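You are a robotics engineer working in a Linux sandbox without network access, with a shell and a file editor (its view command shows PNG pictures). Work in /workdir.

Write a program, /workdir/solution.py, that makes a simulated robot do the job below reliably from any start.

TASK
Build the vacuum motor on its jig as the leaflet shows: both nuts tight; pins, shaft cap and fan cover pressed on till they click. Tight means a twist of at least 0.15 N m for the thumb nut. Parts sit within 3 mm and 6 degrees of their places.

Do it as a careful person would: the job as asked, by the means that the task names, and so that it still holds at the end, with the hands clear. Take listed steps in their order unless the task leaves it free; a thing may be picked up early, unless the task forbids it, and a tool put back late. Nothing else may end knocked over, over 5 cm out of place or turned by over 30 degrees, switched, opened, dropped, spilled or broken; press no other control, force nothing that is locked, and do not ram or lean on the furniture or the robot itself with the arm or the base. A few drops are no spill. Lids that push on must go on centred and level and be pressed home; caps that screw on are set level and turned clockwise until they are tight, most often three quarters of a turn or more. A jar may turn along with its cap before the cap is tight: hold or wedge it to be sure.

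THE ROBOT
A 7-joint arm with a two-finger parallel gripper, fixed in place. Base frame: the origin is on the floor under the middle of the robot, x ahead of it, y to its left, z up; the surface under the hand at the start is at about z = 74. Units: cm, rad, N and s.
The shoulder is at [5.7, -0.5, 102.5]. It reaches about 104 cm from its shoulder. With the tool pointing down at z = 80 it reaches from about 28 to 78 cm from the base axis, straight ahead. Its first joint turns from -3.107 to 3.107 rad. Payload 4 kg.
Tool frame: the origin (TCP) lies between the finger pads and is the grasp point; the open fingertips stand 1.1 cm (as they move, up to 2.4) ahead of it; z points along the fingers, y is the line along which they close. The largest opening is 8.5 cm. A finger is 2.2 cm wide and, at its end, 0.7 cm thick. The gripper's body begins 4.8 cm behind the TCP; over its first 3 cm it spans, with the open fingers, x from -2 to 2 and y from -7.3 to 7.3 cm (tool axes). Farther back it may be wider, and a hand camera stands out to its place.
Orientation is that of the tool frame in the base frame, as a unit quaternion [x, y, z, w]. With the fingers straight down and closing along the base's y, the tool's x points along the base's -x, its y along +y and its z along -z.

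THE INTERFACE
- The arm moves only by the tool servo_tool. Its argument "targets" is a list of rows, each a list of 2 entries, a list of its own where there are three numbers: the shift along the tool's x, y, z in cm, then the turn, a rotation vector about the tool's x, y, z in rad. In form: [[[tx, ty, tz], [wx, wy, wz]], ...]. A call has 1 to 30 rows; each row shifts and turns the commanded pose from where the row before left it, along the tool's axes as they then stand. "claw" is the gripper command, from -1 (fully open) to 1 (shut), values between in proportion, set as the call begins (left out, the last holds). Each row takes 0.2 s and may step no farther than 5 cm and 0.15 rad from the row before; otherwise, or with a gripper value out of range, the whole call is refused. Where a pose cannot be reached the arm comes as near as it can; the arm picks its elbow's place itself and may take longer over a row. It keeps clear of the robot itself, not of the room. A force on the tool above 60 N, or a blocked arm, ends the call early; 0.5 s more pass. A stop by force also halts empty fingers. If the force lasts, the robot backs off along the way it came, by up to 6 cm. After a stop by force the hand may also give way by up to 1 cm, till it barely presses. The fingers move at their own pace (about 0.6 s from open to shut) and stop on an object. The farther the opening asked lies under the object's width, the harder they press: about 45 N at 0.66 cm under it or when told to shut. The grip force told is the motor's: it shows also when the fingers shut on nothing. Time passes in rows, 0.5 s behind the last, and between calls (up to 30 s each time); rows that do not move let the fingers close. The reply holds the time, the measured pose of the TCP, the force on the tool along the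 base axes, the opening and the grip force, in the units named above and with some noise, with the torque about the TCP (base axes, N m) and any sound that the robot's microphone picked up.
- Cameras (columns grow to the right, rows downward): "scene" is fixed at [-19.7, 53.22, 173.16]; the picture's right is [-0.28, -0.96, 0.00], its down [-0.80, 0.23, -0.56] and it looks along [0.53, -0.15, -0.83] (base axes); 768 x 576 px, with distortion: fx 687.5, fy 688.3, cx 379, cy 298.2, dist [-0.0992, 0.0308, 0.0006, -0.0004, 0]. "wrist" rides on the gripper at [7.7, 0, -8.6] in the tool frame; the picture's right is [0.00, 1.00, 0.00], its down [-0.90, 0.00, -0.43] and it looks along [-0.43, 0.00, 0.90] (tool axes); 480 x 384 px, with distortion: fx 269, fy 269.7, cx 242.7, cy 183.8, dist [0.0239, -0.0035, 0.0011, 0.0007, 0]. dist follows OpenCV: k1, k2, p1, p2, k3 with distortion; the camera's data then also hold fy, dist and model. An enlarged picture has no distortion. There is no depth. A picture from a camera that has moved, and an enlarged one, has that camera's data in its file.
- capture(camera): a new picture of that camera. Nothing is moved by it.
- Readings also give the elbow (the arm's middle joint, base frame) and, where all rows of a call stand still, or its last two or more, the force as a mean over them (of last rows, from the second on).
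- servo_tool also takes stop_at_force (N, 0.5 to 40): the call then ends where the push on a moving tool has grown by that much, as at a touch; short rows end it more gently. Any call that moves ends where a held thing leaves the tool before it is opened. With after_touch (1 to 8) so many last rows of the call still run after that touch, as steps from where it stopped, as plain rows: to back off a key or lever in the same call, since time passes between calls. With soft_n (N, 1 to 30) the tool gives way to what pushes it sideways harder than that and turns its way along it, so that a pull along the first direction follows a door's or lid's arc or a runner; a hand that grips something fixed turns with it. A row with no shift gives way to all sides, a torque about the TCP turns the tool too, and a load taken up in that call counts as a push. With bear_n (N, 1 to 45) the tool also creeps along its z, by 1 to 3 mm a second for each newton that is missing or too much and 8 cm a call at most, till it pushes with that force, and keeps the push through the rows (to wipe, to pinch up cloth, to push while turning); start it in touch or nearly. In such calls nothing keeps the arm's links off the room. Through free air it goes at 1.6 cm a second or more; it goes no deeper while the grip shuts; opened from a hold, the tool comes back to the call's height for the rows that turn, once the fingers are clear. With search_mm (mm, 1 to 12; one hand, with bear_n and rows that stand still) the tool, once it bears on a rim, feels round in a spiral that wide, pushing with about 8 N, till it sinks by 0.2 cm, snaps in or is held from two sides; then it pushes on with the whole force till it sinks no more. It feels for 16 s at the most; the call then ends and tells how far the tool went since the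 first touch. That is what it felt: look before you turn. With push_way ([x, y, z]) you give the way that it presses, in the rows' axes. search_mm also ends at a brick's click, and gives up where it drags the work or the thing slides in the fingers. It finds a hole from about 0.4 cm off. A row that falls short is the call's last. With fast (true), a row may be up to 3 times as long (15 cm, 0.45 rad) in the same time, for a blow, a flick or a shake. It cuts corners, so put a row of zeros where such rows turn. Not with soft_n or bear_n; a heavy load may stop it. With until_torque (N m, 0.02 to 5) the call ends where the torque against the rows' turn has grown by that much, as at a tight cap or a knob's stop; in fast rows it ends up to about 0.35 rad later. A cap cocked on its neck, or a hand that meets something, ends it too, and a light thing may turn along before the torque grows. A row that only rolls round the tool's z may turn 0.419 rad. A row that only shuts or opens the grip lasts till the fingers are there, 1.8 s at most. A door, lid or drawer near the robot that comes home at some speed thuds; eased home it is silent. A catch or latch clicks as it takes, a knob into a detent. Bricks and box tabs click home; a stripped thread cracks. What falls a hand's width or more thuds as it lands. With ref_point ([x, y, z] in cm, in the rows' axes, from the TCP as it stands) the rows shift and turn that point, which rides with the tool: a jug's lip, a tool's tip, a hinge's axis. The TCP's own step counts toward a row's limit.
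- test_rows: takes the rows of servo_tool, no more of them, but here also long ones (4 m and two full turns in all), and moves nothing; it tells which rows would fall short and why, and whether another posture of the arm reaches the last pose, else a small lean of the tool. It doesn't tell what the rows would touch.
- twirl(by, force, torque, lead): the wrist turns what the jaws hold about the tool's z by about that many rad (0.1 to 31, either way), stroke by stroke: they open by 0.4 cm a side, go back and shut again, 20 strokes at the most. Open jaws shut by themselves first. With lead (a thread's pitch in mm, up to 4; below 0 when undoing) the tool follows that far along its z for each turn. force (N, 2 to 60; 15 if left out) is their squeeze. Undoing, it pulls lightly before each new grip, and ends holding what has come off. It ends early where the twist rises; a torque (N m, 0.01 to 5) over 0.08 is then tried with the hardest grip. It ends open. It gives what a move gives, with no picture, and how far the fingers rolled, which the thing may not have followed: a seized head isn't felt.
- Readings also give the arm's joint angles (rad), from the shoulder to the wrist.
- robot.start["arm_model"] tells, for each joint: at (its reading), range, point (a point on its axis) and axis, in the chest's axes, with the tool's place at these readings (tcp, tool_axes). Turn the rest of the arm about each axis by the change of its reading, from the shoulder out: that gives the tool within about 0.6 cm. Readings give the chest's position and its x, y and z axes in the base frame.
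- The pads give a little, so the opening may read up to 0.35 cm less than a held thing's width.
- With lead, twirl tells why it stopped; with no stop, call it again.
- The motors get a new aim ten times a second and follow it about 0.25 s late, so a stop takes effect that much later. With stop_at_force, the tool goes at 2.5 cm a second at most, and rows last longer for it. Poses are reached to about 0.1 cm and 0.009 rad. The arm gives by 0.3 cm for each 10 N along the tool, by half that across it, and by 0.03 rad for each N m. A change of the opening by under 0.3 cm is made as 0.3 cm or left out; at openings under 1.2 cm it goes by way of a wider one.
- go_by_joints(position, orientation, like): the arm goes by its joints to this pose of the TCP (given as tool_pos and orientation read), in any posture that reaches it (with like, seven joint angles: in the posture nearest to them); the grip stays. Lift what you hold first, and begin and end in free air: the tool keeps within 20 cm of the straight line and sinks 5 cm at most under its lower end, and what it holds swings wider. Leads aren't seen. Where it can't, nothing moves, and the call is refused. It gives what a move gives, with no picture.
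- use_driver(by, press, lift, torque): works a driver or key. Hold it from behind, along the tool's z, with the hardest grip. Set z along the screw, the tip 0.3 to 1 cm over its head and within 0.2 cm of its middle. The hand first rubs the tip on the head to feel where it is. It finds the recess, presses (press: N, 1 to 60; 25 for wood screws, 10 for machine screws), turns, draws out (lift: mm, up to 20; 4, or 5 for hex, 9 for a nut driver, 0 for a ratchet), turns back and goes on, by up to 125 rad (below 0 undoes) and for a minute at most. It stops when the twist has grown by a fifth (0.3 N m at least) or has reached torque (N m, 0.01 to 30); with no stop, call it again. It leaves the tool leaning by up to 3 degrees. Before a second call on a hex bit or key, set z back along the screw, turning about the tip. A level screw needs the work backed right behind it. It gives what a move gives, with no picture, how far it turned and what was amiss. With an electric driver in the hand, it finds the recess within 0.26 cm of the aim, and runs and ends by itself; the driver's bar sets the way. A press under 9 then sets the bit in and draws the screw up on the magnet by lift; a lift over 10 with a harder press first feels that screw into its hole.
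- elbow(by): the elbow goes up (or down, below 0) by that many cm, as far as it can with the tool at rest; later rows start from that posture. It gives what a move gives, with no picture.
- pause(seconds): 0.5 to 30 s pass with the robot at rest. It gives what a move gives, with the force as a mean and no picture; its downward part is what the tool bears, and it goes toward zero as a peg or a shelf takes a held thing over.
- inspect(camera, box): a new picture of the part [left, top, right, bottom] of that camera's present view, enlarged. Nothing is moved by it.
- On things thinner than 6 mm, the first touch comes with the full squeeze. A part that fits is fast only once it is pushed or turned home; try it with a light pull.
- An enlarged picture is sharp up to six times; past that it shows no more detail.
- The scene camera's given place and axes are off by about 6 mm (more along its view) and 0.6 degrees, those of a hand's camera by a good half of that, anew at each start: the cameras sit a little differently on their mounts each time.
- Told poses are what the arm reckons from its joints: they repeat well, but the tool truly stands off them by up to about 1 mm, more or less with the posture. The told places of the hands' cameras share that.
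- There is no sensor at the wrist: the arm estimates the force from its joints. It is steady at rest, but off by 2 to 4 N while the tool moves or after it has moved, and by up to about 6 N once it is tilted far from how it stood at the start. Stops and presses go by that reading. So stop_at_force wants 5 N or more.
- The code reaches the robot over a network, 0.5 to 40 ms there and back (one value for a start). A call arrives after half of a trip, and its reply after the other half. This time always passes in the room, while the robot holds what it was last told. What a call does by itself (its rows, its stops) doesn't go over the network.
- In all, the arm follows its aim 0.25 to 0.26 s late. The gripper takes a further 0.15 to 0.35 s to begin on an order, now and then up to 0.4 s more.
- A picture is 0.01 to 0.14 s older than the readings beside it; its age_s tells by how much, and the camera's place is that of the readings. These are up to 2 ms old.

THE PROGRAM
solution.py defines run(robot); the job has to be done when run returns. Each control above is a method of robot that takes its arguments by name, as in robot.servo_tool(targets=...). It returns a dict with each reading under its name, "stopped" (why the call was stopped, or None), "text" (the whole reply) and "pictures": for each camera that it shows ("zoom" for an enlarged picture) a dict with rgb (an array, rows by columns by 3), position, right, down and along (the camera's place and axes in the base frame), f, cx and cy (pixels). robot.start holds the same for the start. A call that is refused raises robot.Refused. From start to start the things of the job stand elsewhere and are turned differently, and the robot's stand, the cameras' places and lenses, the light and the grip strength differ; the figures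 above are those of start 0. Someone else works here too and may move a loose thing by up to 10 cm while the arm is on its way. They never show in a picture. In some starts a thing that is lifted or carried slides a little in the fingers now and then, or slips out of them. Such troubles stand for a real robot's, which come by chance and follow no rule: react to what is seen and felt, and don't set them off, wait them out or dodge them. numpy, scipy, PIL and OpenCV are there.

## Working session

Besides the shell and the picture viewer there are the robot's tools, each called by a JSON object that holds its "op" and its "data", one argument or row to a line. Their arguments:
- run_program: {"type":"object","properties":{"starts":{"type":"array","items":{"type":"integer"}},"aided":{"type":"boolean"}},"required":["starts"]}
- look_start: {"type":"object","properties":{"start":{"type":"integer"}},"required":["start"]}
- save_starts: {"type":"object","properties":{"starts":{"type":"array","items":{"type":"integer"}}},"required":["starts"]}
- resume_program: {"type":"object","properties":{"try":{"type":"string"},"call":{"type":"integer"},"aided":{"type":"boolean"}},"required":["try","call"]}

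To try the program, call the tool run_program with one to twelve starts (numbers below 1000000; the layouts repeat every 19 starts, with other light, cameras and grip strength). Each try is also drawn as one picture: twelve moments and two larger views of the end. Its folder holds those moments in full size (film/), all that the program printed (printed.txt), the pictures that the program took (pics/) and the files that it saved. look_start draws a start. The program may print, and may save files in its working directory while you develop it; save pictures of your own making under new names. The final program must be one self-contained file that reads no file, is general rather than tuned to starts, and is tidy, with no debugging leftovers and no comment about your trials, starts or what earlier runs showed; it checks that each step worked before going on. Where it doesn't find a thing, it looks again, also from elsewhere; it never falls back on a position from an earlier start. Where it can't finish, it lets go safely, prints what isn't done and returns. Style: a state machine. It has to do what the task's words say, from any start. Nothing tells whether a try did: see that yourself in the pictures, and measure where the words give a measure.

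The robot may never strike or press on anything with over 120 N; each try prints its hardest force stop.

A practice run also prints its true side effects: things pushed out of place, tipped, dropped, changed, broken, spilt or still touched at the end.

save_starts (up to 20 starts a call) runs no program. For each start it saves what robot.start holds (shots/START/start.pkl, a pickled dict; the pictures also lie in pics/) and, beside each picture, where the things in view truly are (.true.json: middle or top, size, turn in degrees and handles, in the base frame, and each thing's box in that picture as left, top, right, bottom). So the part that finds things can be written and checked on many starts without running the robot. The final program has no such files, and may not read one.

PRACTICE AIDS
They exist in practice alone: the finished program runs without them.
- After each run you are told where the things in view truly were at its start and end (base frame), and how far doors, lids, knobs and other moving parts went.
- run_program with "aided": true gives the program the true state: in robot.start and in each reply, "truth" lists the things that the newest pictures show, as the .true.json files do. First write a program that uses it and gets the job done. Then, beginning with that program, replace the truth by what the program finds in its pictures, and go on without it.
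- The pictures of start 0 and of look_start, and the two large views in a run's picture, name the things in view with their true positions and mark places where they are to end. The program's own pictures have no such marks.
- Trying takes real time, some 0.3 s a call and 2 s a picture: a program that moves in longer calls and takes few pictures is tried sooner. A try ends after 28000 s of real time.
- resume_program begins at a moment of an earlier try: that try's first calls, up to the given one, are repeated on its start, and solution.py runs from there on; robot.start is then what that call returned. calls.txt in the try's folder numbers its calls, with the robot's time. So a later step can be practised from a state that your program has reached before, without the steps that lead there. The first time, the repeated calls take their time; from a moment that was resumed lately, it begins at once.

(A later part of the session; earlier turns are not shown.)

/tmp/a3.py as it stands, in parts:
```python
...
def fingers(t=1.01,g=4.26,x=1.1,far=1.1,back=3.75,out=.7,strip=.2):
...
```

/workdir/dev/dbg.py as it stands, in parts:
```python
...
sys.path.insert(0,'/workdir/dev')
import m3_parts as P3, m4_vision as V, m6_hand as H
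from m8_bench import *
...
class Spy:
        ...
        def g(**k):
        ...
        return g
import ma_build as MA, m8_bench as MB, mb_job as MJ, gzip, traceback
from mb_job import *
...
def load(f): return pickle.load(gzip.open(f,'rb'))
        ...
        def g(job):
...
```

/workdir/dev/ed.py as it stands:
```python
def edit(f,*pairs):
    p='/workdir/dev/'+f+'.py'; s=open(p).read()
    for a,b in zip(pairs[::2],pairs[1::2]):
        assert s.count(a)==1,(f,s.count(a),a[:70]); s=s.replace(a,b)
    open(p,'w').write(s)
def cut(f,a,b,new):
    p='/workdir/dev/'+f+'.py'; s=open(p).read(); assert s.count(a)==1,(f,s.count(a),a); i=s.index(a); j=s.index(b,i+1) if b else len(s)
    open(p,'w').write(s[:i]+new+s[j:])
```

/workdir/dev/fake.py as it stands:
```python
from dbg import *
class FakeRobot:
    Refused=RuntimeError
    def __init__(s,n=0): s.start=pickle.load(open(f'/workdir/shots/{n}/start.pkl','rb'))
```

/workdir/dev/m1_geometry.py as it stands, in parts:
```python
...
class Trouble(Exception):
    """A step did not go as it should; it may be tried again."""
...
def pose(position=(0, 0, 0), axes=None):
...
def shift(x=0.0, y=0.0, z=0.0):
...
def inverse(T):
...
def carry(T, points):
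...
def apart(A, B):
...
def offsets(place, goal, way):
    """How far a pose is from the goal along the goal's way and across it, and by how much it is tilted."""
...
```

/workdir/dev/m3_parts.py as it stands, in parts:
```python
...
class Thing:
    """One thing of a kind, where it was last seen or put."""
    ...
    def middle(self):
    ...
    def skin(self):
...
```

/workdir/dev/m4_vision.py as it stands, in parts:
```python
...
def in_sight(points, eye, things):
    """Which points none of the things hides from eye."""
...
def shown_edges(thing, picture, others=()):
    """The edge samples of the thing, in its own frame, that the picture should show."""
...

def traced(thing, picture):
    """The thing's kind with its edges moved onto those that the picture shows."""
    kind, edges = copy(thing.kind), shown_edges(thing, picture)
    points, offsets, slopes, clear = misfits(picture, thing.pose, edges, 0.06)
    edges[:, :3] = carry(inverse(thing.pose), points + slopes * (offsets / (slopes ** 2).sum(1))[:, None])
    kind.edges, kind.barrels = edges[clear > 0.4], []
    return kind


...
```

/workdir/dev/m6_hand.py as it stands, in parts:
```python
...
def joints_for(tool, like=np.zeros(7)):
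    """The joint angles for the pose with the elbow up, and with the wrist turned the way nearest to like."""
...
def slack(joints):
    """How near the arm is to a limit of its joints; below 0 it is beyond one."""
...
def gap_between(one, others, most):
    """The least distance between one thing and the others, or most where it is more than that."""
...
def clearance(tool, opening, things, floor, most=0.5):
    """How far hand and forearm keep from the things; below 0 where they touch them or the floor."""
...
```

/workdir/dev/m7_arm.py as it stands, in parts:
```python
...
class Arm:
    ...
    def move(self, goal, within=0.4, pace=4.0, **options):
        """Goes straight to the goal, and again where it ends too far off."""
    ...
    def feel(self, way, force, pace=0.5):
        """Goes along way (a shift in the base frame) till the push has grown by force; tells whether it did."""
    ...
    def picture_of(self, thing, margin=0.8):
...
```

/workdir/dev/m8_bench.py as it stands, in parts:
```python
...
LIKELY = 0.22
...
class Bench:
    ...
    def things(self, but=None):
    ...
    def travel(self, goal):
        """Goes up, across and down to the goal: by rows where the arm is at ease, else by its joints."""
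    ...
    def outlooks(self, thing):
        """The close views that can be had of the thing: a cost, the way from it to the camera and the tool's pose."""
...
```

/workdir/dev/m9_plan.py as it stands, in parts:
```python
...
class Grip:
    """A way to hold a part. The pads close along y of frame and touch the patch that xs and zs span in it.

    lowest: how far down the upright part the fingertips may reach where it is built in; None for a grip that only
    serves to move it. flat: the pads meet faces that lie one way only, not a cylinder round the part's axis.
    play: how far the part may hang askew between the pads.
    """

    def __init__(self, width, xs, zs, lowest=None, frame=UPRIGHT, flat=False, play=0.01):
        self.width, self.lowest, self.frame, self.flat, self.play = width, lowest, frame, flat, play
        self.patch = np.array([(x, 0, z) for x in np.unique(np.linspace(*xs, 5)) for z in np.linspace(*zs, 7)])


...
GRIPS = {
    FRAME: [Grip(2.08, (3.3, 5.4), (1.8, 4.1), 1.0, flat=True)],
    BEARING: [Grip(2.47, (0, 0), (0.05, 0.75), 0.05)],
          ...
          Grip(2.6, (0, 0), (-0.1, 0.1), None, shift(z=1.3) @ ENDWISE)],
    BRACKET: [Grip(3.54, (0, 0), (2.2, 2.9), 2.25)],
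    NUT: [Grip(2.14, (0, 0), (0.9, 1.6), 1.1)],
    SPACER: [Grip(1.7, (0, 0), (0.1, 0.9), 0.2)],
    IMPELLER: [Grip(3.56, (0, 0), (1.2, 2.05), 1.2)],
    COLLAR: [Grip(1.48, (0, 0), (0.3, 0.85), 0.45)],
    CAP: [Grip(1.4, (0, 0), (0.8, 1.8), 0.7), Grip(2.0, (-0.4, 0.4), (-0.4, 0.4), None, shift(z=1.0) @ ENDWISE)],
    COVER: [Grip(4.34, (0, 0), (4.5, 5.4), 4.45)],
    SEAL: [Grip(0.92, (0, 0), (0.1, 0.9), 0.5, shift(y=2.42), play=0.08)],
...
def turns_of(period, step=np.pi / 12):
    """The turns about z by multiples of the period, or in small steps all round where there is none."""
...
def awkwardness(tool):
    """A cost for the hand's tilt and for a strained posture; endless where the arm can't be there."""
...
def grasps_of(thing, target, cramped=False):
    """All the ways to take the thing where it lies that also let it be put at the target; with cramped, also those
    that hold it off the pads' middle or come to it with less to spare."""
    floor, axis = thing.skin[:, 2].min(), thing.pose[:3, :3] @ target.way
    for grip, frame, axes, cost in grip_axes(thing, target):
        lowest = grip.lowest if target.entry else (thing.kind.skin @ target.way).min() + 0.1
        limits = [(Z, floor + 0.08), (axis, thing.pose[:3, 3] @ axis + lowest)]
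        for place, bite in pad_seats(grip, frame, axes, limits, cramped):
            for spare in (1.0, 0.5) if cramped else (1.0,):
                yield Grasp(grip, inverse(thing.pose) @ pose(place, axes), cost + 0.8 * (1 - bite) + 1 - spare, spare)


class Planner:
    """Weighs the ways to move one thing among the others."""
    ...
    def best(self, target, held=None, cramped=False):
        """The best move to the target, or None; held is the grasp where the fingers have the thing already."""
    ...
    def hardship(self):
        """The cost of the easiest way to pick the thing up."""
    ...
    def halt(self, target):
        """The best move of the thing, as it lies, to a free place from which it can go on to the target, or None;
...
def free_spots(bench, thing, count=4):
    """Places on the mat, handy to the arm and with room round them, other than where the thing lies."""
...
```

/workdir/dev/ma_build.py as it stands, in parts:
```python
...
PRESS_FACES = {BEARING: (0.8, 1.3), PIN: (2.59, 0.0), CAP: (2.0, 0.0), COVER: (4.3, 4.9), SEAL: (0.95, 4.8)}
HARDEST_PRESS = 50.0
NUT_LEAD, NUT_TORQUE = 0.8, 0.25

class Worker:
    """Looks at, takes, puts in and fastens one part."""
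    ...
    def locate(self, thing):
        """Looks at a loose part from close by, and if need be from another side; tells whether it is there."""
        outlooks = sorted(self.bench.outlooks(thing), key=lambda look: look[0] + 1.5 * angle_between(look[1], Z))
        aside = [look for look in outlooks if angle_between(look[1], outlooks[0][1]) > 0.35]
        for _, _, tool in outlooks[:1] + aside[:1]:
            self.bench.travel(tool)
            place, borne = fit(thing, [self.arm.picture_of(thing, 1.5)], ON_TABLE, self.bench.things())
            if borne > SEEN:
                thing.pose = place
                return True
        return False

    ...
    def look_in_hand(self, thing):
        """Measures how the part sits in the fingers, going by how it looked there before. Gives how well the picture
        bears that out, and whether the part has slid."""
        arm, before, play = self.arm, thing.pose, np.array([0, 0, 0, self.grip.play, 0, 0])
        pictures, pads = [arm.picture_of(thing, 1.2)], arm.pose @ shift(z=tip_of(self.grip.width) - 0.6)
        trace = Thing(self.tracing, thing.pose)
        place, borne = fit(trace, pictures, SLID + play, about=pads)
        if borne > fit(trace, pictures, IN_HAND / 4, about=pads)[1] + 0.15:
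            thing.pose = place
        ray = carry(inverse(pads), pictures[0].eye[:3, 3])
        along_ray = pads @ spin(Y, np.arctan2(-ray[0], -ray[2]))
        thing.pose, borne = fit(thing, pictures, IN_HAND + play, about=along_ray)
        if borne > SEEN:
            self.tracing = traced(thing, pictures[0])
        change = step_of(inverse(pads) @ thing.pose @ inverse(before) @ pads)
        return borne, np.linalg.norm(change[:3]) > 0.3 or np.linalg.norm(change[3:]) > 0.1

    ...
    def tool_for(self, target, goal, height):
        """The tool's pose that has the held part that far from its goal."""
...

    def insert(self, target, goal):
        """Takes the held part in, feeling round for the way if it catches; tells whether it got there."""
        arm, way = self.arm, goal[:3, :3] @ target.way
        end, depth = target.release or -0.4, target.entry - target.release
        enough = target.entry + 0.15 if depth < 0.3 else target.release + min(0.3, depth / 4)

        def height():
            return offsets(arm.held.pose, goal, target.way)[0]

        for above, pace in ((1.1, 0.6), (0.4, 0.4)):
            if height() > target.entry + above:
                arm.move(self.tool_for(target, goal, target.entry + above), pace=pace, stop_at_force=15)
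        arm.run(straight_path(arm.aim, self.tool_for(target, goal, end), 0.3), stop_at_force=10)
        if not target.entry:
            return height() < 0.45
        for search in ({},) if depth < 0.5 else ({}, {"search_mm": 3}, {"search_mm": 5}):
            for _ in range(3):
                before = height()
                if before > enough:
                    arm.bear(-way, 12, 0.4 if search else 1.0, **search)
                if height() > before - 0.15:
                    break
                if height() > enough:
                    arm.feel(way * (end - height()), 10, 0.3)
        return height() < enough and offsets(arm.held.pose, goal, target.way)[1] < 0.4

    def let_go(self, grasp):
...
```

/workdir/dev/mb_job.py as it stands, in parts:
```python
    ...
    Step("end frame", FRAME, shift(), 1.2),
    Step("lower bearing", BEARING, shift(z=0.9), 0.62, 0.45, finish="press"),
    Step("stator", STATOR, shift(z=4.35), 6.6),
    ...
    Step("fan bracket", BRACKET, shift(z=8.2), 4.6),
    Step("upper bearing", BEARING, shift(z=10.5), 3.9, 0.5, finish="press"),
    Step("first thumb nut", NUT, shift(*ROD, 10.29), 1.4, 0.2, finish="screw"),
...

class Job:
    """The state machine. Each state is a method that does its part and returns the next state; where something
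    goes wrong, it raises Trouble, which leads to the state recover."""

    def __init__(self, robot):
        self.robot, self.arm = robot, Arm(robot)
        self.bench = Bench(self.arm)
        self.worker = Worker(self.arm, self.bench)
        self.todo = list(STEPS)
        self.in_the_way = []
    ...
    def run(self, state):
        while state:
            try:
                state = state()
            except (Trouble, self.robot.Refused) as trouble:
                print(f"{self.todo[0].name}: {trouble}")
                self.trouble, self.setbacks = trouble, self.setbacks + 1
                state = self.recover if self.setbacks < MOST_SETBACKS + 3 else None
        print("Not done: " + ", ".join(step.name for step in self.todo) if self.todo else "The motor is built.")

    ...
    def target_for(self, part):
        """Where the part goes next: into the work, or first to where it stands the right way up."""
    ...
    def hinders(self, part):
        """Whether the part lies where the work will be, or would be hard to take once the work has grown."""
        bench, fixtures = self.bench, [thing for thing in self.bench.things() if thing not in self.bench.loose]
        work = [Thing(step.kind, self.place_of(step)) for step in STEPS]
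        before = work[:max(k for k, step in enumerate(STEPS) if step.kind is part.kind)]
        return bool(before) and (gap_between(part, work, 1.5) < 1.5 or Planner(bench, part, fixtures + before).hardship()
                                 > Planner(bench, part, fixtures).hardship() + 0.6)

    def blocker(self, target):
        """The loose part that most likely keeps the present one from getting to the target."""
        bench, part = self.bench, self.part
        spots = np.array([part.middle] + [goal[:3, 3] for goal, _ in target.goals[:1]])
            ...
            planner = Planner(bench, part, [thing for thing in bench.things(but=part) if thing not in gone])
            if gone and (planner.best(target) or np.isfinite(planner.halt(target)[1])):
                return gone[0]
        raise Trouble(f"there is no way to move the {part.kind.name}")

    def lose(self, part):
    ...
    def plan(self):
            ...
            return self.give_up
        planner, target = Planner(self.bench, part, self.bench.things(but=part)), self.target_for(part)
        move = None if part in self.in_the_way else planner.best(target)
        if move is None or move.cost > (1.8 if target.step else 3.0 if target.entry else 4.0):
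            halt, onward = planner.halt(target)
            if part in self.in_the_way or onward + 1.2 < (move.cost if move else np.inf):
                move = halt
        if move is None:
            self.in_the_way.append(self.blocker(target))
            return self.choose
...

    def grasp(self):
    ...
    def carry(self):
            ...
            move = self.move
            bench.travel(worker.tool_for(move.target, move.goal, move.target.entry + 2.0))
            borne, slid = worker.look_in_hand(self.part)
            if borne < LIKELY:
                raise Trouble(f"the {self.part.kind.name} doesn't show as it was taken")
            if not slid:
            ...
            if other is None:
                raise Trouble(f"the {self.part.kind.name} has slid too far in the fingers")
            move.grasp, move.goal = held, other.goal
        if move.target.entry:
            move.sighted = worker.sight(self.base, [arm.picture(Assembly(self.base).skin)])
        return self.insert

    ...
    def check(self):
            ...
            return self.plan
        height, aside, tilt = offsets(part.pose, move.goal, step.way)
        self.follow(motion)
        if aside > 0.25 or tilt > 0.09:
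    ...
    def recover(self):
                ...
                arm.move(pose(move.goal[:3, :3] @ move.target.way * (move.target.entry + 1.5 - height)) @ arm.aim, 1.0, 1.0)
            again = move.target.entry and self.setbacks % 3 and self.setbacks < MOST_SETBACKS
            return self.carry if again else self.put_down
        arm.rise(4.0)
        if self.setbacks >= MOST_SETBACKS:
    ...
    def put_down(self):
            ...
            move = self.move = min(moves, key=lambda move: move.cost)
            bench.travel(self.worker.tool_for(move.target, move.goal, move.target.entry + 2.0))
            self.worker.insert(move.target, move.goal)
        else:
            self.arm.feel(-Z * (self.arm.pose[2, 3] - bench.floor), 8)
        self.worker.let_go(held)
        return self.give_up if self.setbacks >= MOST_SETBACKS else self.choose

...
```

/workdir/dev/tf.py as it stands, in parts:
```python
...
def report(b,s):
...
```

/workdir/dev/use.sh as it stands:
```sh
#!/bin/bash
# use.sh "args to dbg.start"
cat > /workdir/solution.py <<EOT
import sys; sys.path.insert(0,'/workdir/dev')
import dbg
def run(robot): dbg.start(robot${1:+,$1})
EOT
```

```bash
cd /workdir/dev; cat > /tmp/e2.py <<'EOF'
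from ed import *
edit('m4_vision','''def traced(thing, picture):
    """The thing's kind with its edges moved onto those that the picture shows."""
    kind, edges = copy(thing.kind), shown_edges(thing, picture)''','''def traced(thing, picture, others):
    """The thing's kind with its edges moved onto those that the picture shows."""
    kind, edges = copy(thing.kind), shown_edges(thing, picture, others)''')
edit('ma_build','''HARDEST_PRESS = 50.0
''','''LOOKALIKES = {BRACKET: turns_of(0.0, np.pi / 6)[1:6], CAP: [shift(z=CAP.height) @ INVERTED]}
HARDEST_PRESS = 50.0
''',
'''            place, borne = fit(thing, [self.arm.picture_of(thing, 1.5)], ON_TABLE, self.bench.things())
            if borne > SEEN:
                thing.pose = place
                return True
''','''            pictures, others = [self.arm.picture_of(thing, 1.5)], self.bench.things(but=thing)
            place, borne = fit(thing, pictures, ON_TABLE, others)
            for change in LOOKALIKES.get(thing.kind, ()):
                other, better = fit(Thing(thing.kind, thing.pose @ change), pictures, ON_TABLE, others)
                place, borne = (other, better) if better > borne + 0.02 else (place, borne)
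            if borne > SEEN:
                thing.pose = place
                return True
''',
'''        trace = Thing(self.tracing, thing.pose)
        place, borne = fit(trace, pictures, SLID + play, about=pads)
        if borne > fit(trace, pictures, IN_HAND / 4, about=pads)[1] + 0.15:
''','''        trace, others = Thing(self.tracing, thing.pose), self.bench.things(but=thing)
        place, borne = fit(trace, pictures, SLID + play, others, pads)
        if borne > max(fit(trace, pictures, IN_HAND / 4, others, pads)[1] + 0.15, 0.5):
''',
'''fit(thing, pictures, IN_HAND + play, about=along_ray)''','''fit(thing, pictures, IN_HAND + play, others, along_ray)''',
'''traced(thing, pictures[0])''','''traced(thing, pictures[0], others)''',
'''    def insert(self, target, goal):''','''    def hover(self, target, goal):
        """The tool's pose that has the held part short of its goal, and so far that nothing hides it from the camera."""
        arm, others = self.arm, self.bench.things(but=self.arm.held)
        points = carry(inverse(arm.pose) @ arm.held.pose, self.tracing.edges[:, :3])
        near, *farther = (self.tool_for(target, goal, target.entry + more) for more in (2, 4, 6, 8, 11))
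        tools = [near] + [tool for tool in farther if np.isfinite(awkwardness(tool))
                          and clearance(tool, arm.opening, others, self.bench.floor) > 0.3]
        return max(tools, key=lambda tool: min(in_sight(carry(tool, points), (tool @ arm.mount)[:3, 3], others).mean(), 0.9))

    def insert(self, target, goal):''',
'''        end, depth = target.release or -0.4, target.entry - target.release
''','''        depth = target.entry - target.release
        end = target.release - 0.22 * (depth < 0.3) if target.release else -0.4
''')
edit('mb_job','''shift(z=0.9), 0.62, 0.45, finish="press"),''','''shift(z=0.9), 0.7, 0.68, finish="press"),''',
'''shift(z=10.5), 3.9, 0.5, finish="press"),''','''shift(z=10.5), 3.9, 0.72, finish="press"),''',
'''class Job:
''','''class BadHold(Trouble):
    """The part can't be put in as it sits in the fingers."""


class Job:
''',
'''            except (Trouble, self.robot.Refused) as trouble:
''','''            except (Trouble, self.robot.Refused, ArithmeticError, LookupError, ValueError, cv2.error) as trouble:
''',
'''        return bool(before) and (gap_between(part, work, 1.5) < 1.5 or Planner(bench, part, fixtures + before).hardship()
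                                 > Planner(bench, part, fixtures).hardship() + 0.6)
''','''        return bool(before) and (gap_between(part, work, 1.5) < 1.5 or Planner(bench, part, fixtures + before).hardship()
                                 >= Planner(bench, part, fixtures).hardship() + 0.6)
''',
'''        raise Trouble(f"there is no way to move the {part.kind.name}")
''','''        if part in self.in_the_way:
            self.in_the_way.remove(part)
        raise Trouble(f"there is no way to move the {part.kind.name}")
''',
'''            bench.travel(worker.tool_for(move.target, move.goal, move.target.entry + 2.0))
            borne, slid = worker.look_in_hand(self.part)
            if borne < LIKELY:
                raise Trouble(''','''            bench.travel(worker.hover(move.target, move.goal))
            borne, slid = worker.look_in_hand(self.part)
            if borne < LIKELY:
                raise BadHold(''',
'''raise Trouble(f"the {self.part.kind.name} has slid too far''','''raise BadHold(f"the {self.part.kind.name} has slid too far''',
'''        if move.target.entry:
            move.sighted''','''        near = worker.tool_for(move.target, move.goal, move.target.entry + 2.0)
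        if apart(arm.pose, near) > 1.0:
            bench.travel(near)
        if move.target.entry:
            move.sighted''',
'''        height, aside, tilt = offsets(part.pose, move.goal, step.way)
''','''        height, aside, tilt = offsets(part.pose @ pose(part.kind.middle), move.goal @ pose(part.kind.middle), step.way)
''',
'''            again = move.target.entry and self.setbacks % 3 and self.setbacks < MOST_SETBACKS
            return self.carry if again else self.put_down
''','''            again = move.target.entry and self.setbacks % 3 and self.setbacks < MOST_SETBACKS
            return self.carry if again and not isinstance(self.trouble, BadHold) else self.put_down
''',
'''            bench.travel(self.worker.tool_for(move.target, move.goal, move.target.entry + 2.0))
            self.worker.insert(move.target, move.goal)
        else:
            self.arm.feel(-Z * (self.arm.pose[2, 3] - bench.floor), 8)
        self.worker.let_go(held)
''','''            bench.travel(self.worker.tool_for(move.target, move.goal, move.target.entry + 3.0))
            self.worker.insert(move.target, move.goal)
            place = move.goal
        else:
            self.arm.feel(-Z * (self.arm.pose[2, 3] - bench.floor), 8)
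            place = part.pose
        self.worker.let_go(held)
        part.pose = place
''')
EOF
./py /tmp/e2.py
cat > dry.py <<'EOF'
"""kinematic dry run of the state machine on the old surveyed benches"""
from fake import *
import m9_plan, cProfile, pstats
class DryArm(Arm):
    def go(s,T):
        if s.held: s.held.pose=T@inverse(s.pose)@s.held.pose
        s.pose=s.aim=T; s.joints=joints_for(T); s.clicks+=1
        if slack(s.joints)<-.02: s.bad.append(round(slack(s.joints),2))
    def run(s,path,rest=1,**k): s.go(path[-1]); s.rows+=len(path)
    def swing(s,goal,j): s.go(goal); s.swings+=1
    def open_to(s,o): s.held=None; s.opening=o if o else getattr(s,'w',0)
    def picture(s,*a,**k): return type('P',(),{'eye':s.pose@s.mount})
    def bear(s,*a,**k): pass
    def creep(s,way,pace=0): s.go(pose(way*.3)@s.pose); return {'stopped':None}
MA.fit=lambda thing,*a,**k:(thing.pose,.9)
MA.traced=lambda t,*a:t.kind
tk=Worker.take
def take(w,t,g): w.arm.w=g.grip.width; tk(w,t,g)
Worker.take=take; Worker.screw=lambda w:(setattr(w.arm,'held',None),True)[1]
def ex(w,thing,goal,target,base):
    o=w.bench.outlooks(thing); w.bench.travel(min(o,key=lambda l:l[0])[2]); return np.eye(4),goal
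Worker.examine=ex
def dry(s,jiggle=0):
    R=FakeRobot(s); job=Job(R); arm=job.arm; arm.__class__=DryArm; arm.rows=arm.swings=0; arm.bad=[]
    b=pickle.load(open(f'/workdir/dev/benches/{s}.pkl','rb')); b.arm=arm; job.bench=job.worker.bench=b
    for a,v in (('ghosts',[]),('shunned',[]),('built',[])): setattr(b,a,v)
    b.floor=74.0; b.jig.pose[2,3]=74.0; b.stand.pose[2,3]=74.0
    for t in b.loose:
        low=t.skin[:,2].min(); z=min((74.0,75.5,75.0),key=lambda z:abs(z-low)); t.pose=shift(z=z-low)@t.pose
    t0=time.process_time(); out=[]
    job.in_the_way=[p for p in b.loose if job.hinders(p)]; job.surveyed=True
    out.append('missing %s way %s'%([k.name for k in b.missing],[p.kind.name for p in job.in_the_way]))
    MJ.print=lambda x:(None if x.endswith('done') else out.append(x))
    pl=Job.plan
    def plan():
        t=time.process_time(); r=pl(job); m=job.move
        if r==job.grasp and (m.cost>1.8 and m.target.step or not m.target.step and m.thing.kind not in(CAP,PIN,ROTOR) or m.grasp.cost>1.0 or time.process_time()-t>25):
            T=m.thing.pose@m.grasp.tool; G=m.goal@m.grasp.tool
            out.append('%s->%s c%.1f g%.2f w%.1f/%.1f t%.0f/%.0f cpu%.0f'%(m.thing.kind.name,'work' if m.target.step else 'socket' if m.target.entry else 'mat',m.cost,m.grasp.cost,m.grasp.grip.width,m.grasp.opening,*[np.degrees(np.arccos(-A[2,2].clip(-1,1))) for A in (T,G)],time.process_time()-t))
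        return r
    job.plan=plan
    job.search=lambda:out.append('SEARCH '+job.todo[0].name)
    job.run(job.choose)
    print(s,'cpu %.0f'%(time.process_time()-t0),'bad',arm.bad,' | '.join(out),flush=True)
if __name__=='__main__':
    if sys.argv[1]=='p':
        cProfile.run('dry(%s)'%sys.argv[2],'/tmp/prof'); pstats.Stats('/tmp/prof').sort_stats('cumtime').print_stats(32)
    else:
        for s in map(int,sys.argv[1:]): dry(s)
EOF
OMP_NUM_THREADS=1 timeout 560 ./py dry.py p 2 2>&1 | cut -c1-400 | tail -50
```

```text
2 cpu 370 bad [] missing ['end frame', 'stator'] way ['fan bracket', 'impeller', 'fan cover', 'shaft cap', 'lock pin'] | lock pin->mat c8.0 g0.97 w2.6/3.6 t0/0 cpu83 | fan cover->mat c2.5 g0.20 w4.3/5.3 t30/30 cpu3 | fan cover->mat c1.2 g0.47 w4.3/5.3 t0/0 cpu7 | fan cover->mat c1.0 g0.47 w4.3/5.3 t0/0 cpu8 | fan cover->mat c1.2 g0.47 w4.3/5.3 t0/0 cpu7 | fan cover->mat c1.0 g0.47 w4.3/5.3 t0/0 cp
Thu Dec 31 17:33:24 2026    /tmp/prof

         152169689 function calls (152163603 primitive calls) in 371.949 seconds

   Ordered by: cumulative time
   List reduced from 319 to 32 due to restriction <32>

   ncalls  tottime  percall  cumtime  percall filename:lineno(function)
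        1    0.000    0.000  371.951  371.951 {built-in method builtins.exec}
        1    0.000    0.000  371.951  371.951 <string>:1(<module>)
        1    0.001    0.001  371.951  371.951 /workdir/dev/dry.py:23(dry)
        1    0.001    0.001  359.623  359.623 /workdir/dev/mb_job.py:59(run)
       63    0.178    0.003  340.715    5.408 /workdir/dev/dry.py:35(plan)
       63    0.007    0.000  340.534    5.405 /workdir/dev/mb_job.py:188(plan)
      369   12.313    0.033  338.859    0.918 /workdir/dev/m9_plan.py:168(best)
       62    0.266    0.004  328.931    5.305 /workdir/dev/m9_plan.py:197(halt)
    43871    1.652    0.000  222.598    0.005 /workdir/dev/m6_hand.py:107(clearance)
   237896    1.543    0.000  211.995    0.001 /workdir/dev/m9_plan.py:148(crowding)
    43087    2.979    0.000  203.167    0.005 /workdir/dev/m6_hand.py:92(gap_between)
   884207    0.810    0.000  194.367    0.000 /workdir/dev/m3_parts.py:50(distance)
   884207    4.145    0.000  184.618    0.000 /workdir/dev/m2_shapes.py:56(distance_to)
  9418704   39.784    0.000  149.531    0.000 /workdir/dev/m2_shapes.py:37(distance)
   234170    1.159    0.000  133.762    0.001 /workdir/dev/m9_plan.py:159(taking)
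 20519424  119.928    0.000  119.928    0.000 /workdir/dev/m2_shapes.py:52(corner_distance)
     1568    0.118    0.000  117.227    0.075 /workdir/dev/m9_plan.py:202(onward)
  4433322   19.000    0.000   81.048    0.000 /workdir/dev/m9_plan.py:140(strain)
     3726    0.060    0.000   79.467    0.021 /workdir/dev/m9_plan.py:163(putting)
   623207   14.987    0.000   46.997    0.000 /workdir/dev/m6_hand.py:56(joints_for)
   588698    2.548    0.000   46.497    0.000 /workdir/dev/m9_plan.py:97(awkwardness)
   273467    1.578    0.000   42.250    0.000 /workdir/dev/m9_plan.py:122(grasps_of)
   270212   15.587    0.000   31.722    0.000 /workdir/dev/m9_plan.py:72(pad_seats)
  1682016   15.835    0.000   26.015    0.000 /workdir/dev/m2_shapes.py:13(distance)
  3225739    1.821    0.000   20.342    0.000 /workdir/dev/m1_geometry.py:23(turn)
  3225739   17.971    0.000   17.971    0.000 {Rodrigues}
       63    0.002    0.000   15.568    0.247 /workdir/dev/mb_job.py:166(locate)
       63    0.003    0.000   15.566    0.247 /workdir/dev/ma_build.py:26(locate)
       63    0.048    0.001   12.607    0.200 /workdir/dev/m8_bench.py:87(outlooks)
       16    0.010    0.001   12.320    0.770 /workdir/dev/mb_job.py:102(hinders)
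```

```bash
cd /workdir/dev; pgrep -af "dry.py|python" | head; grep -c BadHold mb_job.py; cat sv.py; cat > /tmp/b1.py <<'EOF'
from fake import *
from tf import report
for s in range(19):
    b=pickle.load(open(f'/workdir/dev/benches/{s}.pkl','rb'))
    if not hasattr(b,'leaflet'): b.leaflet=None
    report(b,s)
EOF
./py /tmp/b1.py 2>&1 | cut -c1-220
```

```text
4
import sys; sys.path.insert(0,'/workdir/dev')
from util import *
from m4_vision import *
def load(s):
    f=glob.glob(f'/workdir/runs/00[67]_start{s}/pics.pkl')[0]
    return pickle.load(open(f,'rb'))
def truth(s):
    return json.load(open(f'/workdir/shots/{s}/pics/000_scene.true.json'))['things']
if __name__=='__main__':
    for s in map(int,sys.argv[1:]):
        pics,start,sc=load(s)
        xs=np.arange(-10,120,.15); ys=np.arange(95,-45,-.15)
        P=np.stack(np.broadcast_arrays(xs[None],ys[:,None],74.5),-1)
        best=np.zeros(P.shape[:2]); im=np.zeros(P.shape,np.uint8)
        for d in pics:
            p=Picture(d,eye_of(d)); u=p.project(P); ok=p.inside(u)&(((P-p.eye[:3,3])@p.eye[:3,2])>1)
            v=P-p.eye[:3,3]; w=ok*(-v[...,2]/np.linalg.norm(v,axis=-1))
            m=w>best; best[m]=w[m]; im[m]=cv2.remap(p.rgb,u.astype(np.float32),None,cv2.INTER_LINEAR)[m]
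        cv2.imwrite(f'/tmp/v/m{s}.png',im[...,::-1])
        mont([d['rgb'][...,::-1] for d in pics],f'/tmp/v/p{s}.png',5,.5)
0 odd ['thumb nut[50.4 11.6 74.8]'] missing ['brush holder', 'bearing', 'thumb nut'] leaf [ -4.2 -21.6   0. ] -51.0
1 odd ['thumb nut[73.1 25.6 74.8]', 'thumb nut[64.5 -2.2 74.8]', 'shaft cap[54.3  8.8 74.7]'] missing ['rotor', 'bearing'] leaf [ -7.5 -21.6   0. ] -44.0
2 odd ['thumb nut[61.   2.2 74.8]', 'thumb nut[83.9 -8.9 74.8]'] missing ['end frame', 'stator'] leaf [ -1.4 -18.    0. ] -47.0
3 odd ['thumb nut[68.5 15.  74.8]', 'thumb nut[62.  17.9 74.8]'] missing [] leaf [ 10.3 -22.2   0. ] -44.0
4 odd ['thumb nut[54.5  6.6 74.8]', 'thumb nut[62.8 13.  74.8]'] missing ['end frame'] leaf [  3.2 -20.9   0. ] -45.0
5 odd ['fan bracket[70.6 74.8 75.5]', 'impeller[61.1 55.5 75. ]', 'fan cover[ 55.5 -14.6  76.7]', 'end frame[40.  44.2 79.8]', 'stator[44.4 69.5 76.3]', 'inlet seal[66.9 22.1 74.4]', 'thumb nut[56.9  8.8 74.8]', 'thumb n
6 odd ['inlet seal[56.5 33.7 74.4]', 'thumb nut[74.8 28.4 74.8]', 'thumb nut[58.1 23.6 74.8]'] missing ['end frame', 'brush holder', 'bearing'] leaf [  9.3 -20.3  -0. ] -47.0
7 odd ['stator[26.4 37.5 76.3]', 'thumb nut[73.1 -4.7 74.8]', 'thumb nut[67.8  4.7 74.8]'] missing ['bearing', 'spacer'] leaf [ -3.2 -22.7   0. ] -46.0
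8 odd ['thumb nut[55.3 -5.2 74.8]', 'thumb nut[77.3 -1.8 74.8]'] missing ['end frame', 'lock pin', 'lock pin'] leaf [ -1.4 -23.2  -0. ] -41.0
9 odd ['thumb nut[63.9 -2.1 74.8]', 'thumb nut[67.1 -7.4 74.8]', 'lock pin[49.5 32.6 76. ]'] missing ['shaft cap'] leaf [  7.2 -22.4   0. ] -47.0
10 odd ['brush holder[76.2  6.  74.7]', 'thumb nut[56.3  6.7 74.8]', 'thumb nut[ 78.1 -13.3  74.8]', 'collar[73.3 -1.9 74.4]'] missing ['rotor'] leaf [ -1.3 -21.6   0. ] -90.0
11 odd ['thumb nut[55.4  7.9 74.8]', 'thumb nut[58.6 28.6 74.8]'] missing ['brush holder', 'shaft cap'] leaf [  1.2 -20.1  -0. ] -47.0
12 odd ['thumb nut[76.1 -5.3 74.8]'] missing ['end frame', 'stator', 'thumb nut'] leaf [ -2.3 -23.2   0. ] -45.0
13 odd ['thumb nut[73.3 30.9 74.8]', 'thumb nut[48.5  7.9 74.8]'] missing [] leaf [ -7.8 -21.7  -0. ] -49.0
14 odd ['thumb nut[50.9 11.2 74.8]', 'thumb nut[48.8  4.2 74.8]'] missing ['end frame', 'stator', 'rotor'] leaf [  1.2 -23.5   0. ] -57.0
15 odd ['thumb nut[54.7  5.4 74.8]', 'thumb nut[70.7 -6.8 74.8]'] missing ['shaft cap'] leaf [  2.4 -23.5  -0. ] -55.0
16 odd ['fan cover[99.4 13.  76.7]', 'rotor[87.9 -9.1 76. ]', 'bearing[74.7 -9.6 74.4]', 'thumb nut[ 67.2 -12.5  74.8]', 'shaft cap[66.9  4.  74.7]', 'lock pin[75.8 -2.9 74.6]'] missing ['end frame', 'thumb nut'] leaf [ 
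17 odd ['thumb nut[65.9 28.5 74.8]', 'thumb nut[53.6 12.  74.8]'] missing ['spacer', 'collar'] leaf [  2. -24.   0.] -53.0
18 odd ['rotor[47.7  5.4 76. ]', 'thumb nut[67.6  3.1 74.8]', 'thumb nut[ 70.6 -11.3  74.8]'] missing ['inlet seal', 'bearing', 'bearing'] leaf [ -0.2 -17.3  -0. ] -48.0
```

```bash
cd /workdir/dev; cat > /tmp/b2.py <<'EOF'
from dry import *
s=2
R=FakeRobot(s); job=Job(R); arm=job.arm
b=pickle.load(open(f'/workdir/dev/benches/{s}.pkl','rb')); b.arm=arm; job.bench=job.worker.bench=b
for a,v in (('ghosts',[]),('shunned',[]),('built',[])): setattr(b,a,v)
b.floor=74.0; b.jig.pose[2,3]=74.0; b.stand.pose[2,3]=74.0
for t in b.loose:
    low=t.skin[:,2].min(); z=min((74.0,75.5,75.0),key=lambda z:abs(z-low)); t.pose=shift(z=z-low)@t.pose
for t in b.loose:
    if t.kind in (BRACKET,IMPELLER,COVER,CAP):
        job.part=t; P=Planner(b,t,b.things(but=t)); tg=job.target_for(t); t0=time.time()
        m=P.best(tg); h,on=P.halt(tg)
        print(t.kind.name,t.middle.round(1),'gap',round(gap_between(t,b.things(but=t),5),2),'best',m and round(m.cost,2),'halt',h and round(h.cost,2),on,'spots',len(free_spots(b,t)),'hard',P.hardship(),round(time.time()-t0))
EOF
OMP_NUM_THREADS=1 ./py /tmp/b2.py
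```

```text
fan bracket [43.9 56.7 75.5] gap 5 best 0.61 halt 2.37 0.4954470036661359 spots 4 hard inf 31
impeller [49.7 37.7 75.1] gap 0.16 best 0.33 halt 1.56 0.3299282684109489 spots 4 hard inf 8
fan cover [93.1  7.  76.7] gap 1.48 best 0.88 halt 2.47 0.16705812698391828 spots 4 hard inf 3
shaft cap [59.4 11.7 74.7] gap 0.83 best 3.57 halt 6.12 2.6203279645133293 spots 4 hard 0.3690746944774749 9
```

```bash
cd /workdir/dev; cat > /tmp/e3.py <<'EOF'
from ed import *
edit('m9_plan','''    play: how far the part may hang askew between the pads.
    """

    def __init__(self, width, xs, zs, lowest=None, frame=UPRIGHT, flat=False, play=0.01):
        self.width, self.lowest, self.frame, self.flat, self.play = width, lowest, frame, flat, play
''','''    hub: the part is wider farther down, so that lowest holds wherever it is put.
    play: how far the part may hang askew between the pads.
    """

    def __init__(self, width, xs, zs, lowest=None, frame=UPRIGHT, flat=False, hub=False, play=0.01):
        self.width, self.lowest, self.frame, self.flat, self.hub, self.play = width, lowest, frame, flat, hub, play
''',
'''(1.8, 4.1), 1.0, flat=True)],''','''(1.8, 4.1), 1.0, flat=True, hub=True)],''',
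'''(2.2, 2.9), 2.25)],''','''(2.2, 2.9), 2.25, hub=True)],''',
'''(1.2, 2.05), 1.2)],''','''(1.2, 2.05), 1.2, hub=True)],''',
'''(0.3, 0.85), 0.45)],''','''(0.3, 0.85), 0.45, hub=True)],''',
'''(4.5, 5.4), 4.45)],''','''(4.5, 5.4), 4.45, hub=True)],''',
'''grip.lowest if target.entry else''','''grip.lowest if target.entry or grip.hub else''')
edit('mb_job','''            if gone and (planner.best(target) or np.isfinite(planner.halt(target)[1])):
''','''            if gone and self.next_move(planner, target):
''',
'''        planner, target = Planner(self.bench, part, self.bench.things(but=part)), self.target_for(part)
        move = None if part in self.in_the_way else planner.best(target)
        if move is None or move.cost > (1.8 if target.step else 3.0 if target.entry else 4.0):
            halt, onward = planner.halt(target)
            if part in self.in_the_way or onward + 1.2 < (move.cost if move else np.inf):
                move = halt
''','''        target = self.target_for(part)
        move = self.next_move(Planner(self.bench, part, self.bench.things(but=part)), target)
''',
'''    def blocker(self, target):''','''    def next_move(self, planner, target):
        """The part's move to the target, or to a free place if it is in the way or goes on more easily from there."""
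        move = None if self.part in self.in_the_way else planner.best(target)
        if move is None or move.cost > (1.8 if target.step else 3.0 if target.entry else 4.0):
            halt, onward = planner.halt(target)
            if self.part in self.in_the_way or onward + 1.2 < (move.cost if move else np.inf):
                return halt
        return move

    def blocker(self, target):''')
EOF
./py /tmp/e3.py; (OMP_NUM_THREADS=1 timeout 560 ./py dry.py 3 > /tmp/d3.txt 2>&1 &  OMP_NUM_THREADS=1 timeout 560 ./py dry.py 13 > /tmp/d13.txt 2>&1; wait); cut -c1-1200 /tmp/d3.txt /tmp/d13.txt
```

```text
3 cpu 129 bad [] missing [] way ['inlet seal', 'bearing', 'lock pin'] | lock pin->mat c8.2 g0.96 w1.2/2.2 t15/15 cpu49 | bearing->mat c1.6 g0.35 w2.5/3.5 t0/0 cpu1 | inlet seal->mat c4.3 g0.38 w0.9/1.9 t30/30 cpu2 | bearing->work c2.5 g0.39 w2.5/3.5 t45/45 cpu13 | fan cover->mat c4.5 g0.28 w4.3/5.3 t60/60 cpu1 | The motor is built.
13 cpu 148 bad [] missing [] way ['collar', 'lock pin'] | lock pin->mat c7.0 g0.11 w1.2/2.2 t0/0 cpu66 | collar->mat c2.5 g0.51 w1.5/2.5 t0/0 cpu2 | bearing->work c2.5 g0.39 w2.5/3.5 t45/45 cpu13 | The motor is built.
```

```bash
cd /workdir; dev/use.sh; cat solution.py
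```

```text
import sys; sys.path.insert(0,'/workdir/dev')
import dbg
def run(robot): dbg.start(robot)
```

{"op": "run_program", "data": {
  "starts": [27,28,29,30,31]
}}

```text
start 27: the program ran to its end; ended at 1387 s after 624 calls; force stops 0; side effects: none; picture: runs/037_start27/film.png
truly, at the start (base frame, cm): end frame middle [21.8, 35.1, 79.8], turned -52.0 degrees; wound stator middle [13.9, 49.4, 76.3], turned 121.0 degrees; wound rotor middle [57.4, 15.9, 76.0], turned -65.0 degrees; fan bracket middle [39.4, 61.6, 75.5], turned 46.0 degrees; shaft spacer middle [38.8, 30.4, 74.5], turned 107.0 degrees; fan impeller middle [52.0, 39.0, 75.0], turned -68.0 degrees; flanged collar middle [57.0, 28.1, 74.5], turned 137.0 degrees; inlet seal middle [71.7, 15.5, 74.5], turned 10.0 degrees; motor bearing middle [57.1, 1.5, 74.4], turned -22.0 degrees; brush holder middle [39.6, 44.5, 74.7], turned 43.0 degrees; motor bearing middle [62.5, -4.4, 74.4], turned 73.0 degrees; brush holder middle [51.4, 7.8, 74.7], turned -107.0 degrees; shaft cap middle [68.6, 24.3, 74.7], turned -144.0 degrees; fan cover middle [89.6, 5.5, 76.7], turned 162.0 degrees; lock pin middle [32.8, 24.7, 74.6], turned 73.0 degrees; lock pin middle [38.7, 10.8, 74.6], turned -162.0 degrees
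truly, at the end (base frame, cm): end frame middle [49.9, 24.4, 81.2], turned 135.0 degrees; wound stator middle [49.8, 24.4, 82.1], turned 135.0 degrees; wound rotor middle [49.9, 24.3, 82.9], turned 45.0 degrees; fan bracket middle [49.9, 24.4, 85.1], turned -45.0 degrees; shaft spacer middle [38.8, 30.4, 74.5], turned 107.0 degrees; fan impeller middle [52.0, 39.0, 75.0], turned -68.0 degrees; flanged collar middle [31.5, 48.1, 74.5], turned 167.0 degrees; inlet seal middle [71.7, 15.5, 74.5], turned 10.0 degrees; motor bearing middle [49.9, 24.3, 76.8], turned -74.0 degrees; brush holder middle [46.9, 27.3, 78.5], turned 135.0 degrees; motor bearing middle [22.5, 50.9, 74.4], turned 135.0 degrees; brush holder middle [52.9, 21.4, 78.5], turned -45.0 degrees; shaft cap middle [68.6, 24.3, 74.7], turned -144.0 degrees; fan cover middle [89.6, 5.5, 76.7], turned 162.0 degrees; lock pin middle [46.6, 27.7, 79.4], turned -166.0 degrees; lock pin middle [53.2, 21.0, 79.4], turned 45.0 degrees

start 28: the program ran to its end; ended at 909 s after 465 calls; force stops 1, the hardest at 60 N; side effects: none; picture: runs/037_start28/film.png
truly, at the start (base frame, cm): end frame middle [26.5, 37.6, 79.8], turned -19.0 degrees; wound stator middle [14.3, 50.4, 76.3], turned 85.0 degrees; wound rotor middle [53.9, 17.3, 76.0], turned -137.0 degrees; fan bracket middle [28.0, 61.2, 75.5], turned -99.0 degrees; shaft spacer middle [61.7, 45.0, 74.5], turned -91.0 degrees; fan impeller middle [43.7, 48.0, 75.0], turned -179.0 degrees; flanged collar middle [82.7, 31.9, 74.5], turned -86.0 degrees; inlet seal middle [69.3, 23.0, 74.5], turned 65.0 degrees; motor bearing middle [35.8, 32.0, 74.4], turned 164.0 degrees; brush holder middle [56.6, 12.1, 74.7],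 turned -142.0 degrees; motor bearing middle [56.4, 2.3, 74.4], turned 109.0 degrees; brush holder middle [41.7, 25.2, 74.7], turned 3.0 degrees; shaft cap middle [43.1, 15.3, 74.7], turned 76.0 degrees; fan cover middle [89.0, 10.6, 76.7], turned 12.0 degrees; lock pin middle [50.3, 31.2, 76.0], turned -66.0 degrees; lock pin middle [61.1, 35.7, 74.6], turned 104.0 degrees
truly, at the end (base frame, cm): end frame middle [49.8, 31.4, 81.2], turned -45.0 degrees; wound stator middle [49.7, 31.4, 82.1], turned 135.0 degrees; wound rotor middle [49.8, 31.5, 82.9], turned -165.0 degrees; fan bracket middle [28.0, 61.2, 75.5], turned -99.0 degrees; fan impeller middle [43.7, 48.0, 75.0], turned -179.0 degrees; flanged collar middle [82.7, 31.9, 74.5], turned -86.0 degrees; inlet seal middle [69.3, 23.0, 74.5], turned 65.0 degrees; motor bearing middle [49.9, 31.5, 76.8], turned 140.0 degrees; motor bearing middle [56.4, 2.3, 74.4], turned 109.0 degrees; brush holder middle [46.9, 34.4, 78.5], turned 135.0 degrees; shaft cap middle [43.1, 15.3, 74.7], turned 76.0 degrees; fan cover middle [89.0, 10.6, 76.7], turned 12.0 degrees; lock pin middle [32.6, 47.1, 74.6], turned -37.0 degrees; lock pin middle [46.5, 34.8, 79.4], turned -164.0 degrees; thumb nut middle [67.3, -7.6, 74.9], turned 10.0 degrees; thumb nut middle [63.9, -2.3, 74.9], turned -83.0 degrees

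start 29: the program ran to its end; ended at 2159 s after 992 calls; force stops 0; side effects: none; picture: runs/037_start29/film.png
truly, at the start (base frame, cm): end frame middle [57.2, 39.7, 79.8], turned 94.0 degrees; wound stator middle [60.0, 59.0, 76.3], turned 24.0 degrees; wound rotor middle [51.4, -20.5, 76.0], turned 23.0 degrees; fan bracket middle [78.1, 51.6, 75.5], turned -76.0 degrees; shaft spacer middle [47.6, 24.6, 74.5], turned -169.0 degrees; fan impeller middle [74.9, 34.6, 75.0], turned -49.0 degrees; flanged collar middle [72.6, -1.9, 74.5], turned -142.0 degrees; inlet seal middle [81.8, -6.6, 74.5], turned 12.0 degrees; motor bearing middle [70.2, -13.7, 74.4], turned 158.0 degrees; brush holder middle [75.5, 6.1, 74.7], turned -10.0 degrees; motor bearing middle [52.2, 25.7, 74.4], turned -162.0 degrees; brush holder middle [55.8, -1.4, 74.7], turned -59.0 degrees; shaft cap middle [59.1, 24.1, 74.7], turned -65.0 degrees; fan cover middle [72.9, -27.2, 76.7], turned 137.0 degrees; lock pin middle [68.7, 18.4, 76.0], turned -123.0 degrees; lock pin middle [83.0, 24.0, 74.6], turned -152.0 degrees
truly, at the end (base frame, cm): end frame middle [67.5, 17.0, 81.2], turned 90.0 degrees; wound stator middle [67.5, 17.0, 82.1], turned -89.0 degrees; wound rotor middle [67.5, 17.0, 82.9], turned 16.0 degrees; fan bracket middle [67.5, 17.0, 85.1], turned -90.0 degrees; fan impeller middle [67.5, 17.0, 88.7], turned -64.0 degrees; flanged collar middle [67.6, 17.0, 88.3], turned -105.0 degrees; inlet seal middle [67.5, 17.0, 90.3], turned 32.0 degrees; brush holder middle [67.5, 12.8, 78.5], turned -89.0 degrees; shaft cap middle [67.5, 17.0, 89.9], turned 118.0 degrees; fan cover middle [67.5, 17.0, 88.2], turned 165.0 degrees; lock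 pin middle [67.5, 12.3, 79.4], turned -76.0 degrees; leaflet middle [97.3, 15.1, 87.3], turned -88.0 degrees

start 30: the program ran to its end; ended at 1821 s after 807 calls; force stops 1, the hardest at 60 N; side effects: none; picture: runs/037_start30/film.png
truly, at the start (base frame, cm): end frame middle [16.5, 47.2, 79.8], turned 147.0 degrees; wound stator middle [6.6, 62.7, 76.3], turned 60.0 degrees; wound rotor middle [50.3, 13.7, 76.0], turned 143.0 degrees; fan bracket middle [25.2, 66.5, 75.5], turned 64.0 degrees; shaft spacer middle [61.5, 5.5, 74.5], turned 82.0 degrees; fan impeller middle [42.7, 51.1, 75.0], turned 136.0 degrees; flanged collar middle [69.1, 2.6, 74.5], turned -134.0 degrees; inlet seal middle [66.5, 29.4, 74.5], turned 38.0 degrees; motor bearing middle [71.4, 16.3, 74.4], turned 11.0 degrees; brush holder middle [40.9, 19.7, 74.7], turned -10.0 degrees; motor bearing middle [49.4, 22.7, 74.4], turned -84.0 degrees; brush holder middle [58.2, -1.7, 74.7], turned 142.0 degrees; shaft cap middle [33.6, 32.4, 74.7], turned -32.0 degrees; fan cover middle [85.2, 12.5, 76.7], turned 0.0 degrees; lock pin middle [49.9, 30.3, 76.0], turned 69.0 degrees; lock pin middle [68.3, 11.2, 74.6], turned -102.0 degrees
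truly, at the end (base frame, cm): end frame middle [46.3, 35.0, 81.2], turned -45.0 degrees; wound stator middle [46.4, 35.0, 82.1], turned -45.0 degrees; wound rotor middle [46.3, 35.0, 82.9], turned 60.0 degrees; fan bracket middle [46.3, 35.0, 85.1], turned -45.0 degrees; fan impeller middle [46.3, 35.1, 88.8], turned 122.0 degrees; flanged collar middle [46.3, 35.1, 88.4], turned -115.0 degrees; inlet seal middle [46.4, 35.0, 90.3], turned 69.0 degrees; brush holder middle [49.3, 32.1, 78.5], turned -45.0 degrees; motor bearing middle [46.3, 35.0, 76.8], turned 4.0 degrees; brush holder middle [43.4, 38.0, 78.5], turned 136.0 degrees; shaft cap middle [46.3, 35.1, 89.9], turned 119.0 degrees; fan cover middle [46.3, 35.0, 88.2], turned 30.0 degrees; lock pin middle [49.6, 31.7, 79.4], turned -135.0 degrees; lock pin middle [43.0, 38.4, 79.4], turned 15.0 degrees; leaflet middle [66.2, 56.0, 87.3], turned -47.0 degrees

start 31: the program ran to its end; ended at 451 s after 174 calls; force stops 0; side effects: none; picture: runs/037_start31/film.png
truly, at the start (base frame, cm): end frame middle [34.2, 30.3, 79.8], turned -177.0 degrees; wound stator middle [16.2, 39.5, 76.3], turned 40.0 degrees; wound rotor middle [75.1, 20.9, 76.0], turned 70.0 degrees; fan bracket middle [29.7, 61.7, 75.5], turned -154.0 degrees; shaft spacer middle [43.9, 23.7, 74.5], turned -111.0 degrees; fan impeller middle [47.0, 53.0, 75.0], turned -83.0 degrees; flanged collar middle [67.5, 2.8, 74.5], turned -86.0 degrees; inlet seal middle [66.4, 21.7, 74.5], turned 75.0 degrees; motor bearing middle [54.6, 2.7, 74.4], turned 60.0 degrees; brush holder middle [49.8, 13.5, 74.7], turned -21.0 degrees; motor bearing middle [68.8, -9.3, 74.4], turned 174.0 degrees; brush holder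 middle [58.4, 38.6, 74.7], turned -180.0 degrees; shaft cap middle [57.8, 14.2, 74.7], turned 26.0 degrees; fan cover middle [98.6, 17.3, 76.7], turned 29.0 degrees; lock pin middle [60.1, -5.9, 74.6], turned 88.0 degrees; lock pin middle [55.8, 27.8, 76.0], turned 176.0 degrees
truly, at the end (base frame, cm): end frame middle [53.4, 28.0, 81.2], turned 135.0 degrees; wound stator middle [16.2, 39.5, 76.3], turned 40.0 degrees; wound rotor middle [75.1, 20.9, 76.0], turned 70.0 degrees; fan bracket middle [29.7, 61.7, 75.5], turned -154.0 degrees; shaft spacer middle [29.9, 48.1, 74.5], turned -81.0 degrees; fan impeller middle [47.0, 53.0, 75.0], turned -83.0 degrees; flanged collar middle [67.5, 2.8, 74.5], turned -86.0 degrees; inlet seal middle [66.4, 21.7, 74.5], turned 75.0 degrees; motor bearing middle [53.4, 27.9, 77.2], turned -44.0 degrees; brush holder middle [49.8, 13.5, 74.7], turned -21.0 degrees; motor bearing middle [68.8, -9.3, 74.4], turned 174.0 degrees; brush holder middle [58.4, 38.6, 74.7], turned -180.0 degrees; shaft cap middle [57.8, 14.2, 74.7], turned 26.0 degrees; fan cover middle [98.6, 17.3, 76.7], turned 29.0 degrees; lock pin middle [60.1, -5.9, 74.6], turned 88.0 degrees; lock pin middle [37.5, 43.5, 74.6], turned -34.0 degrees
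```

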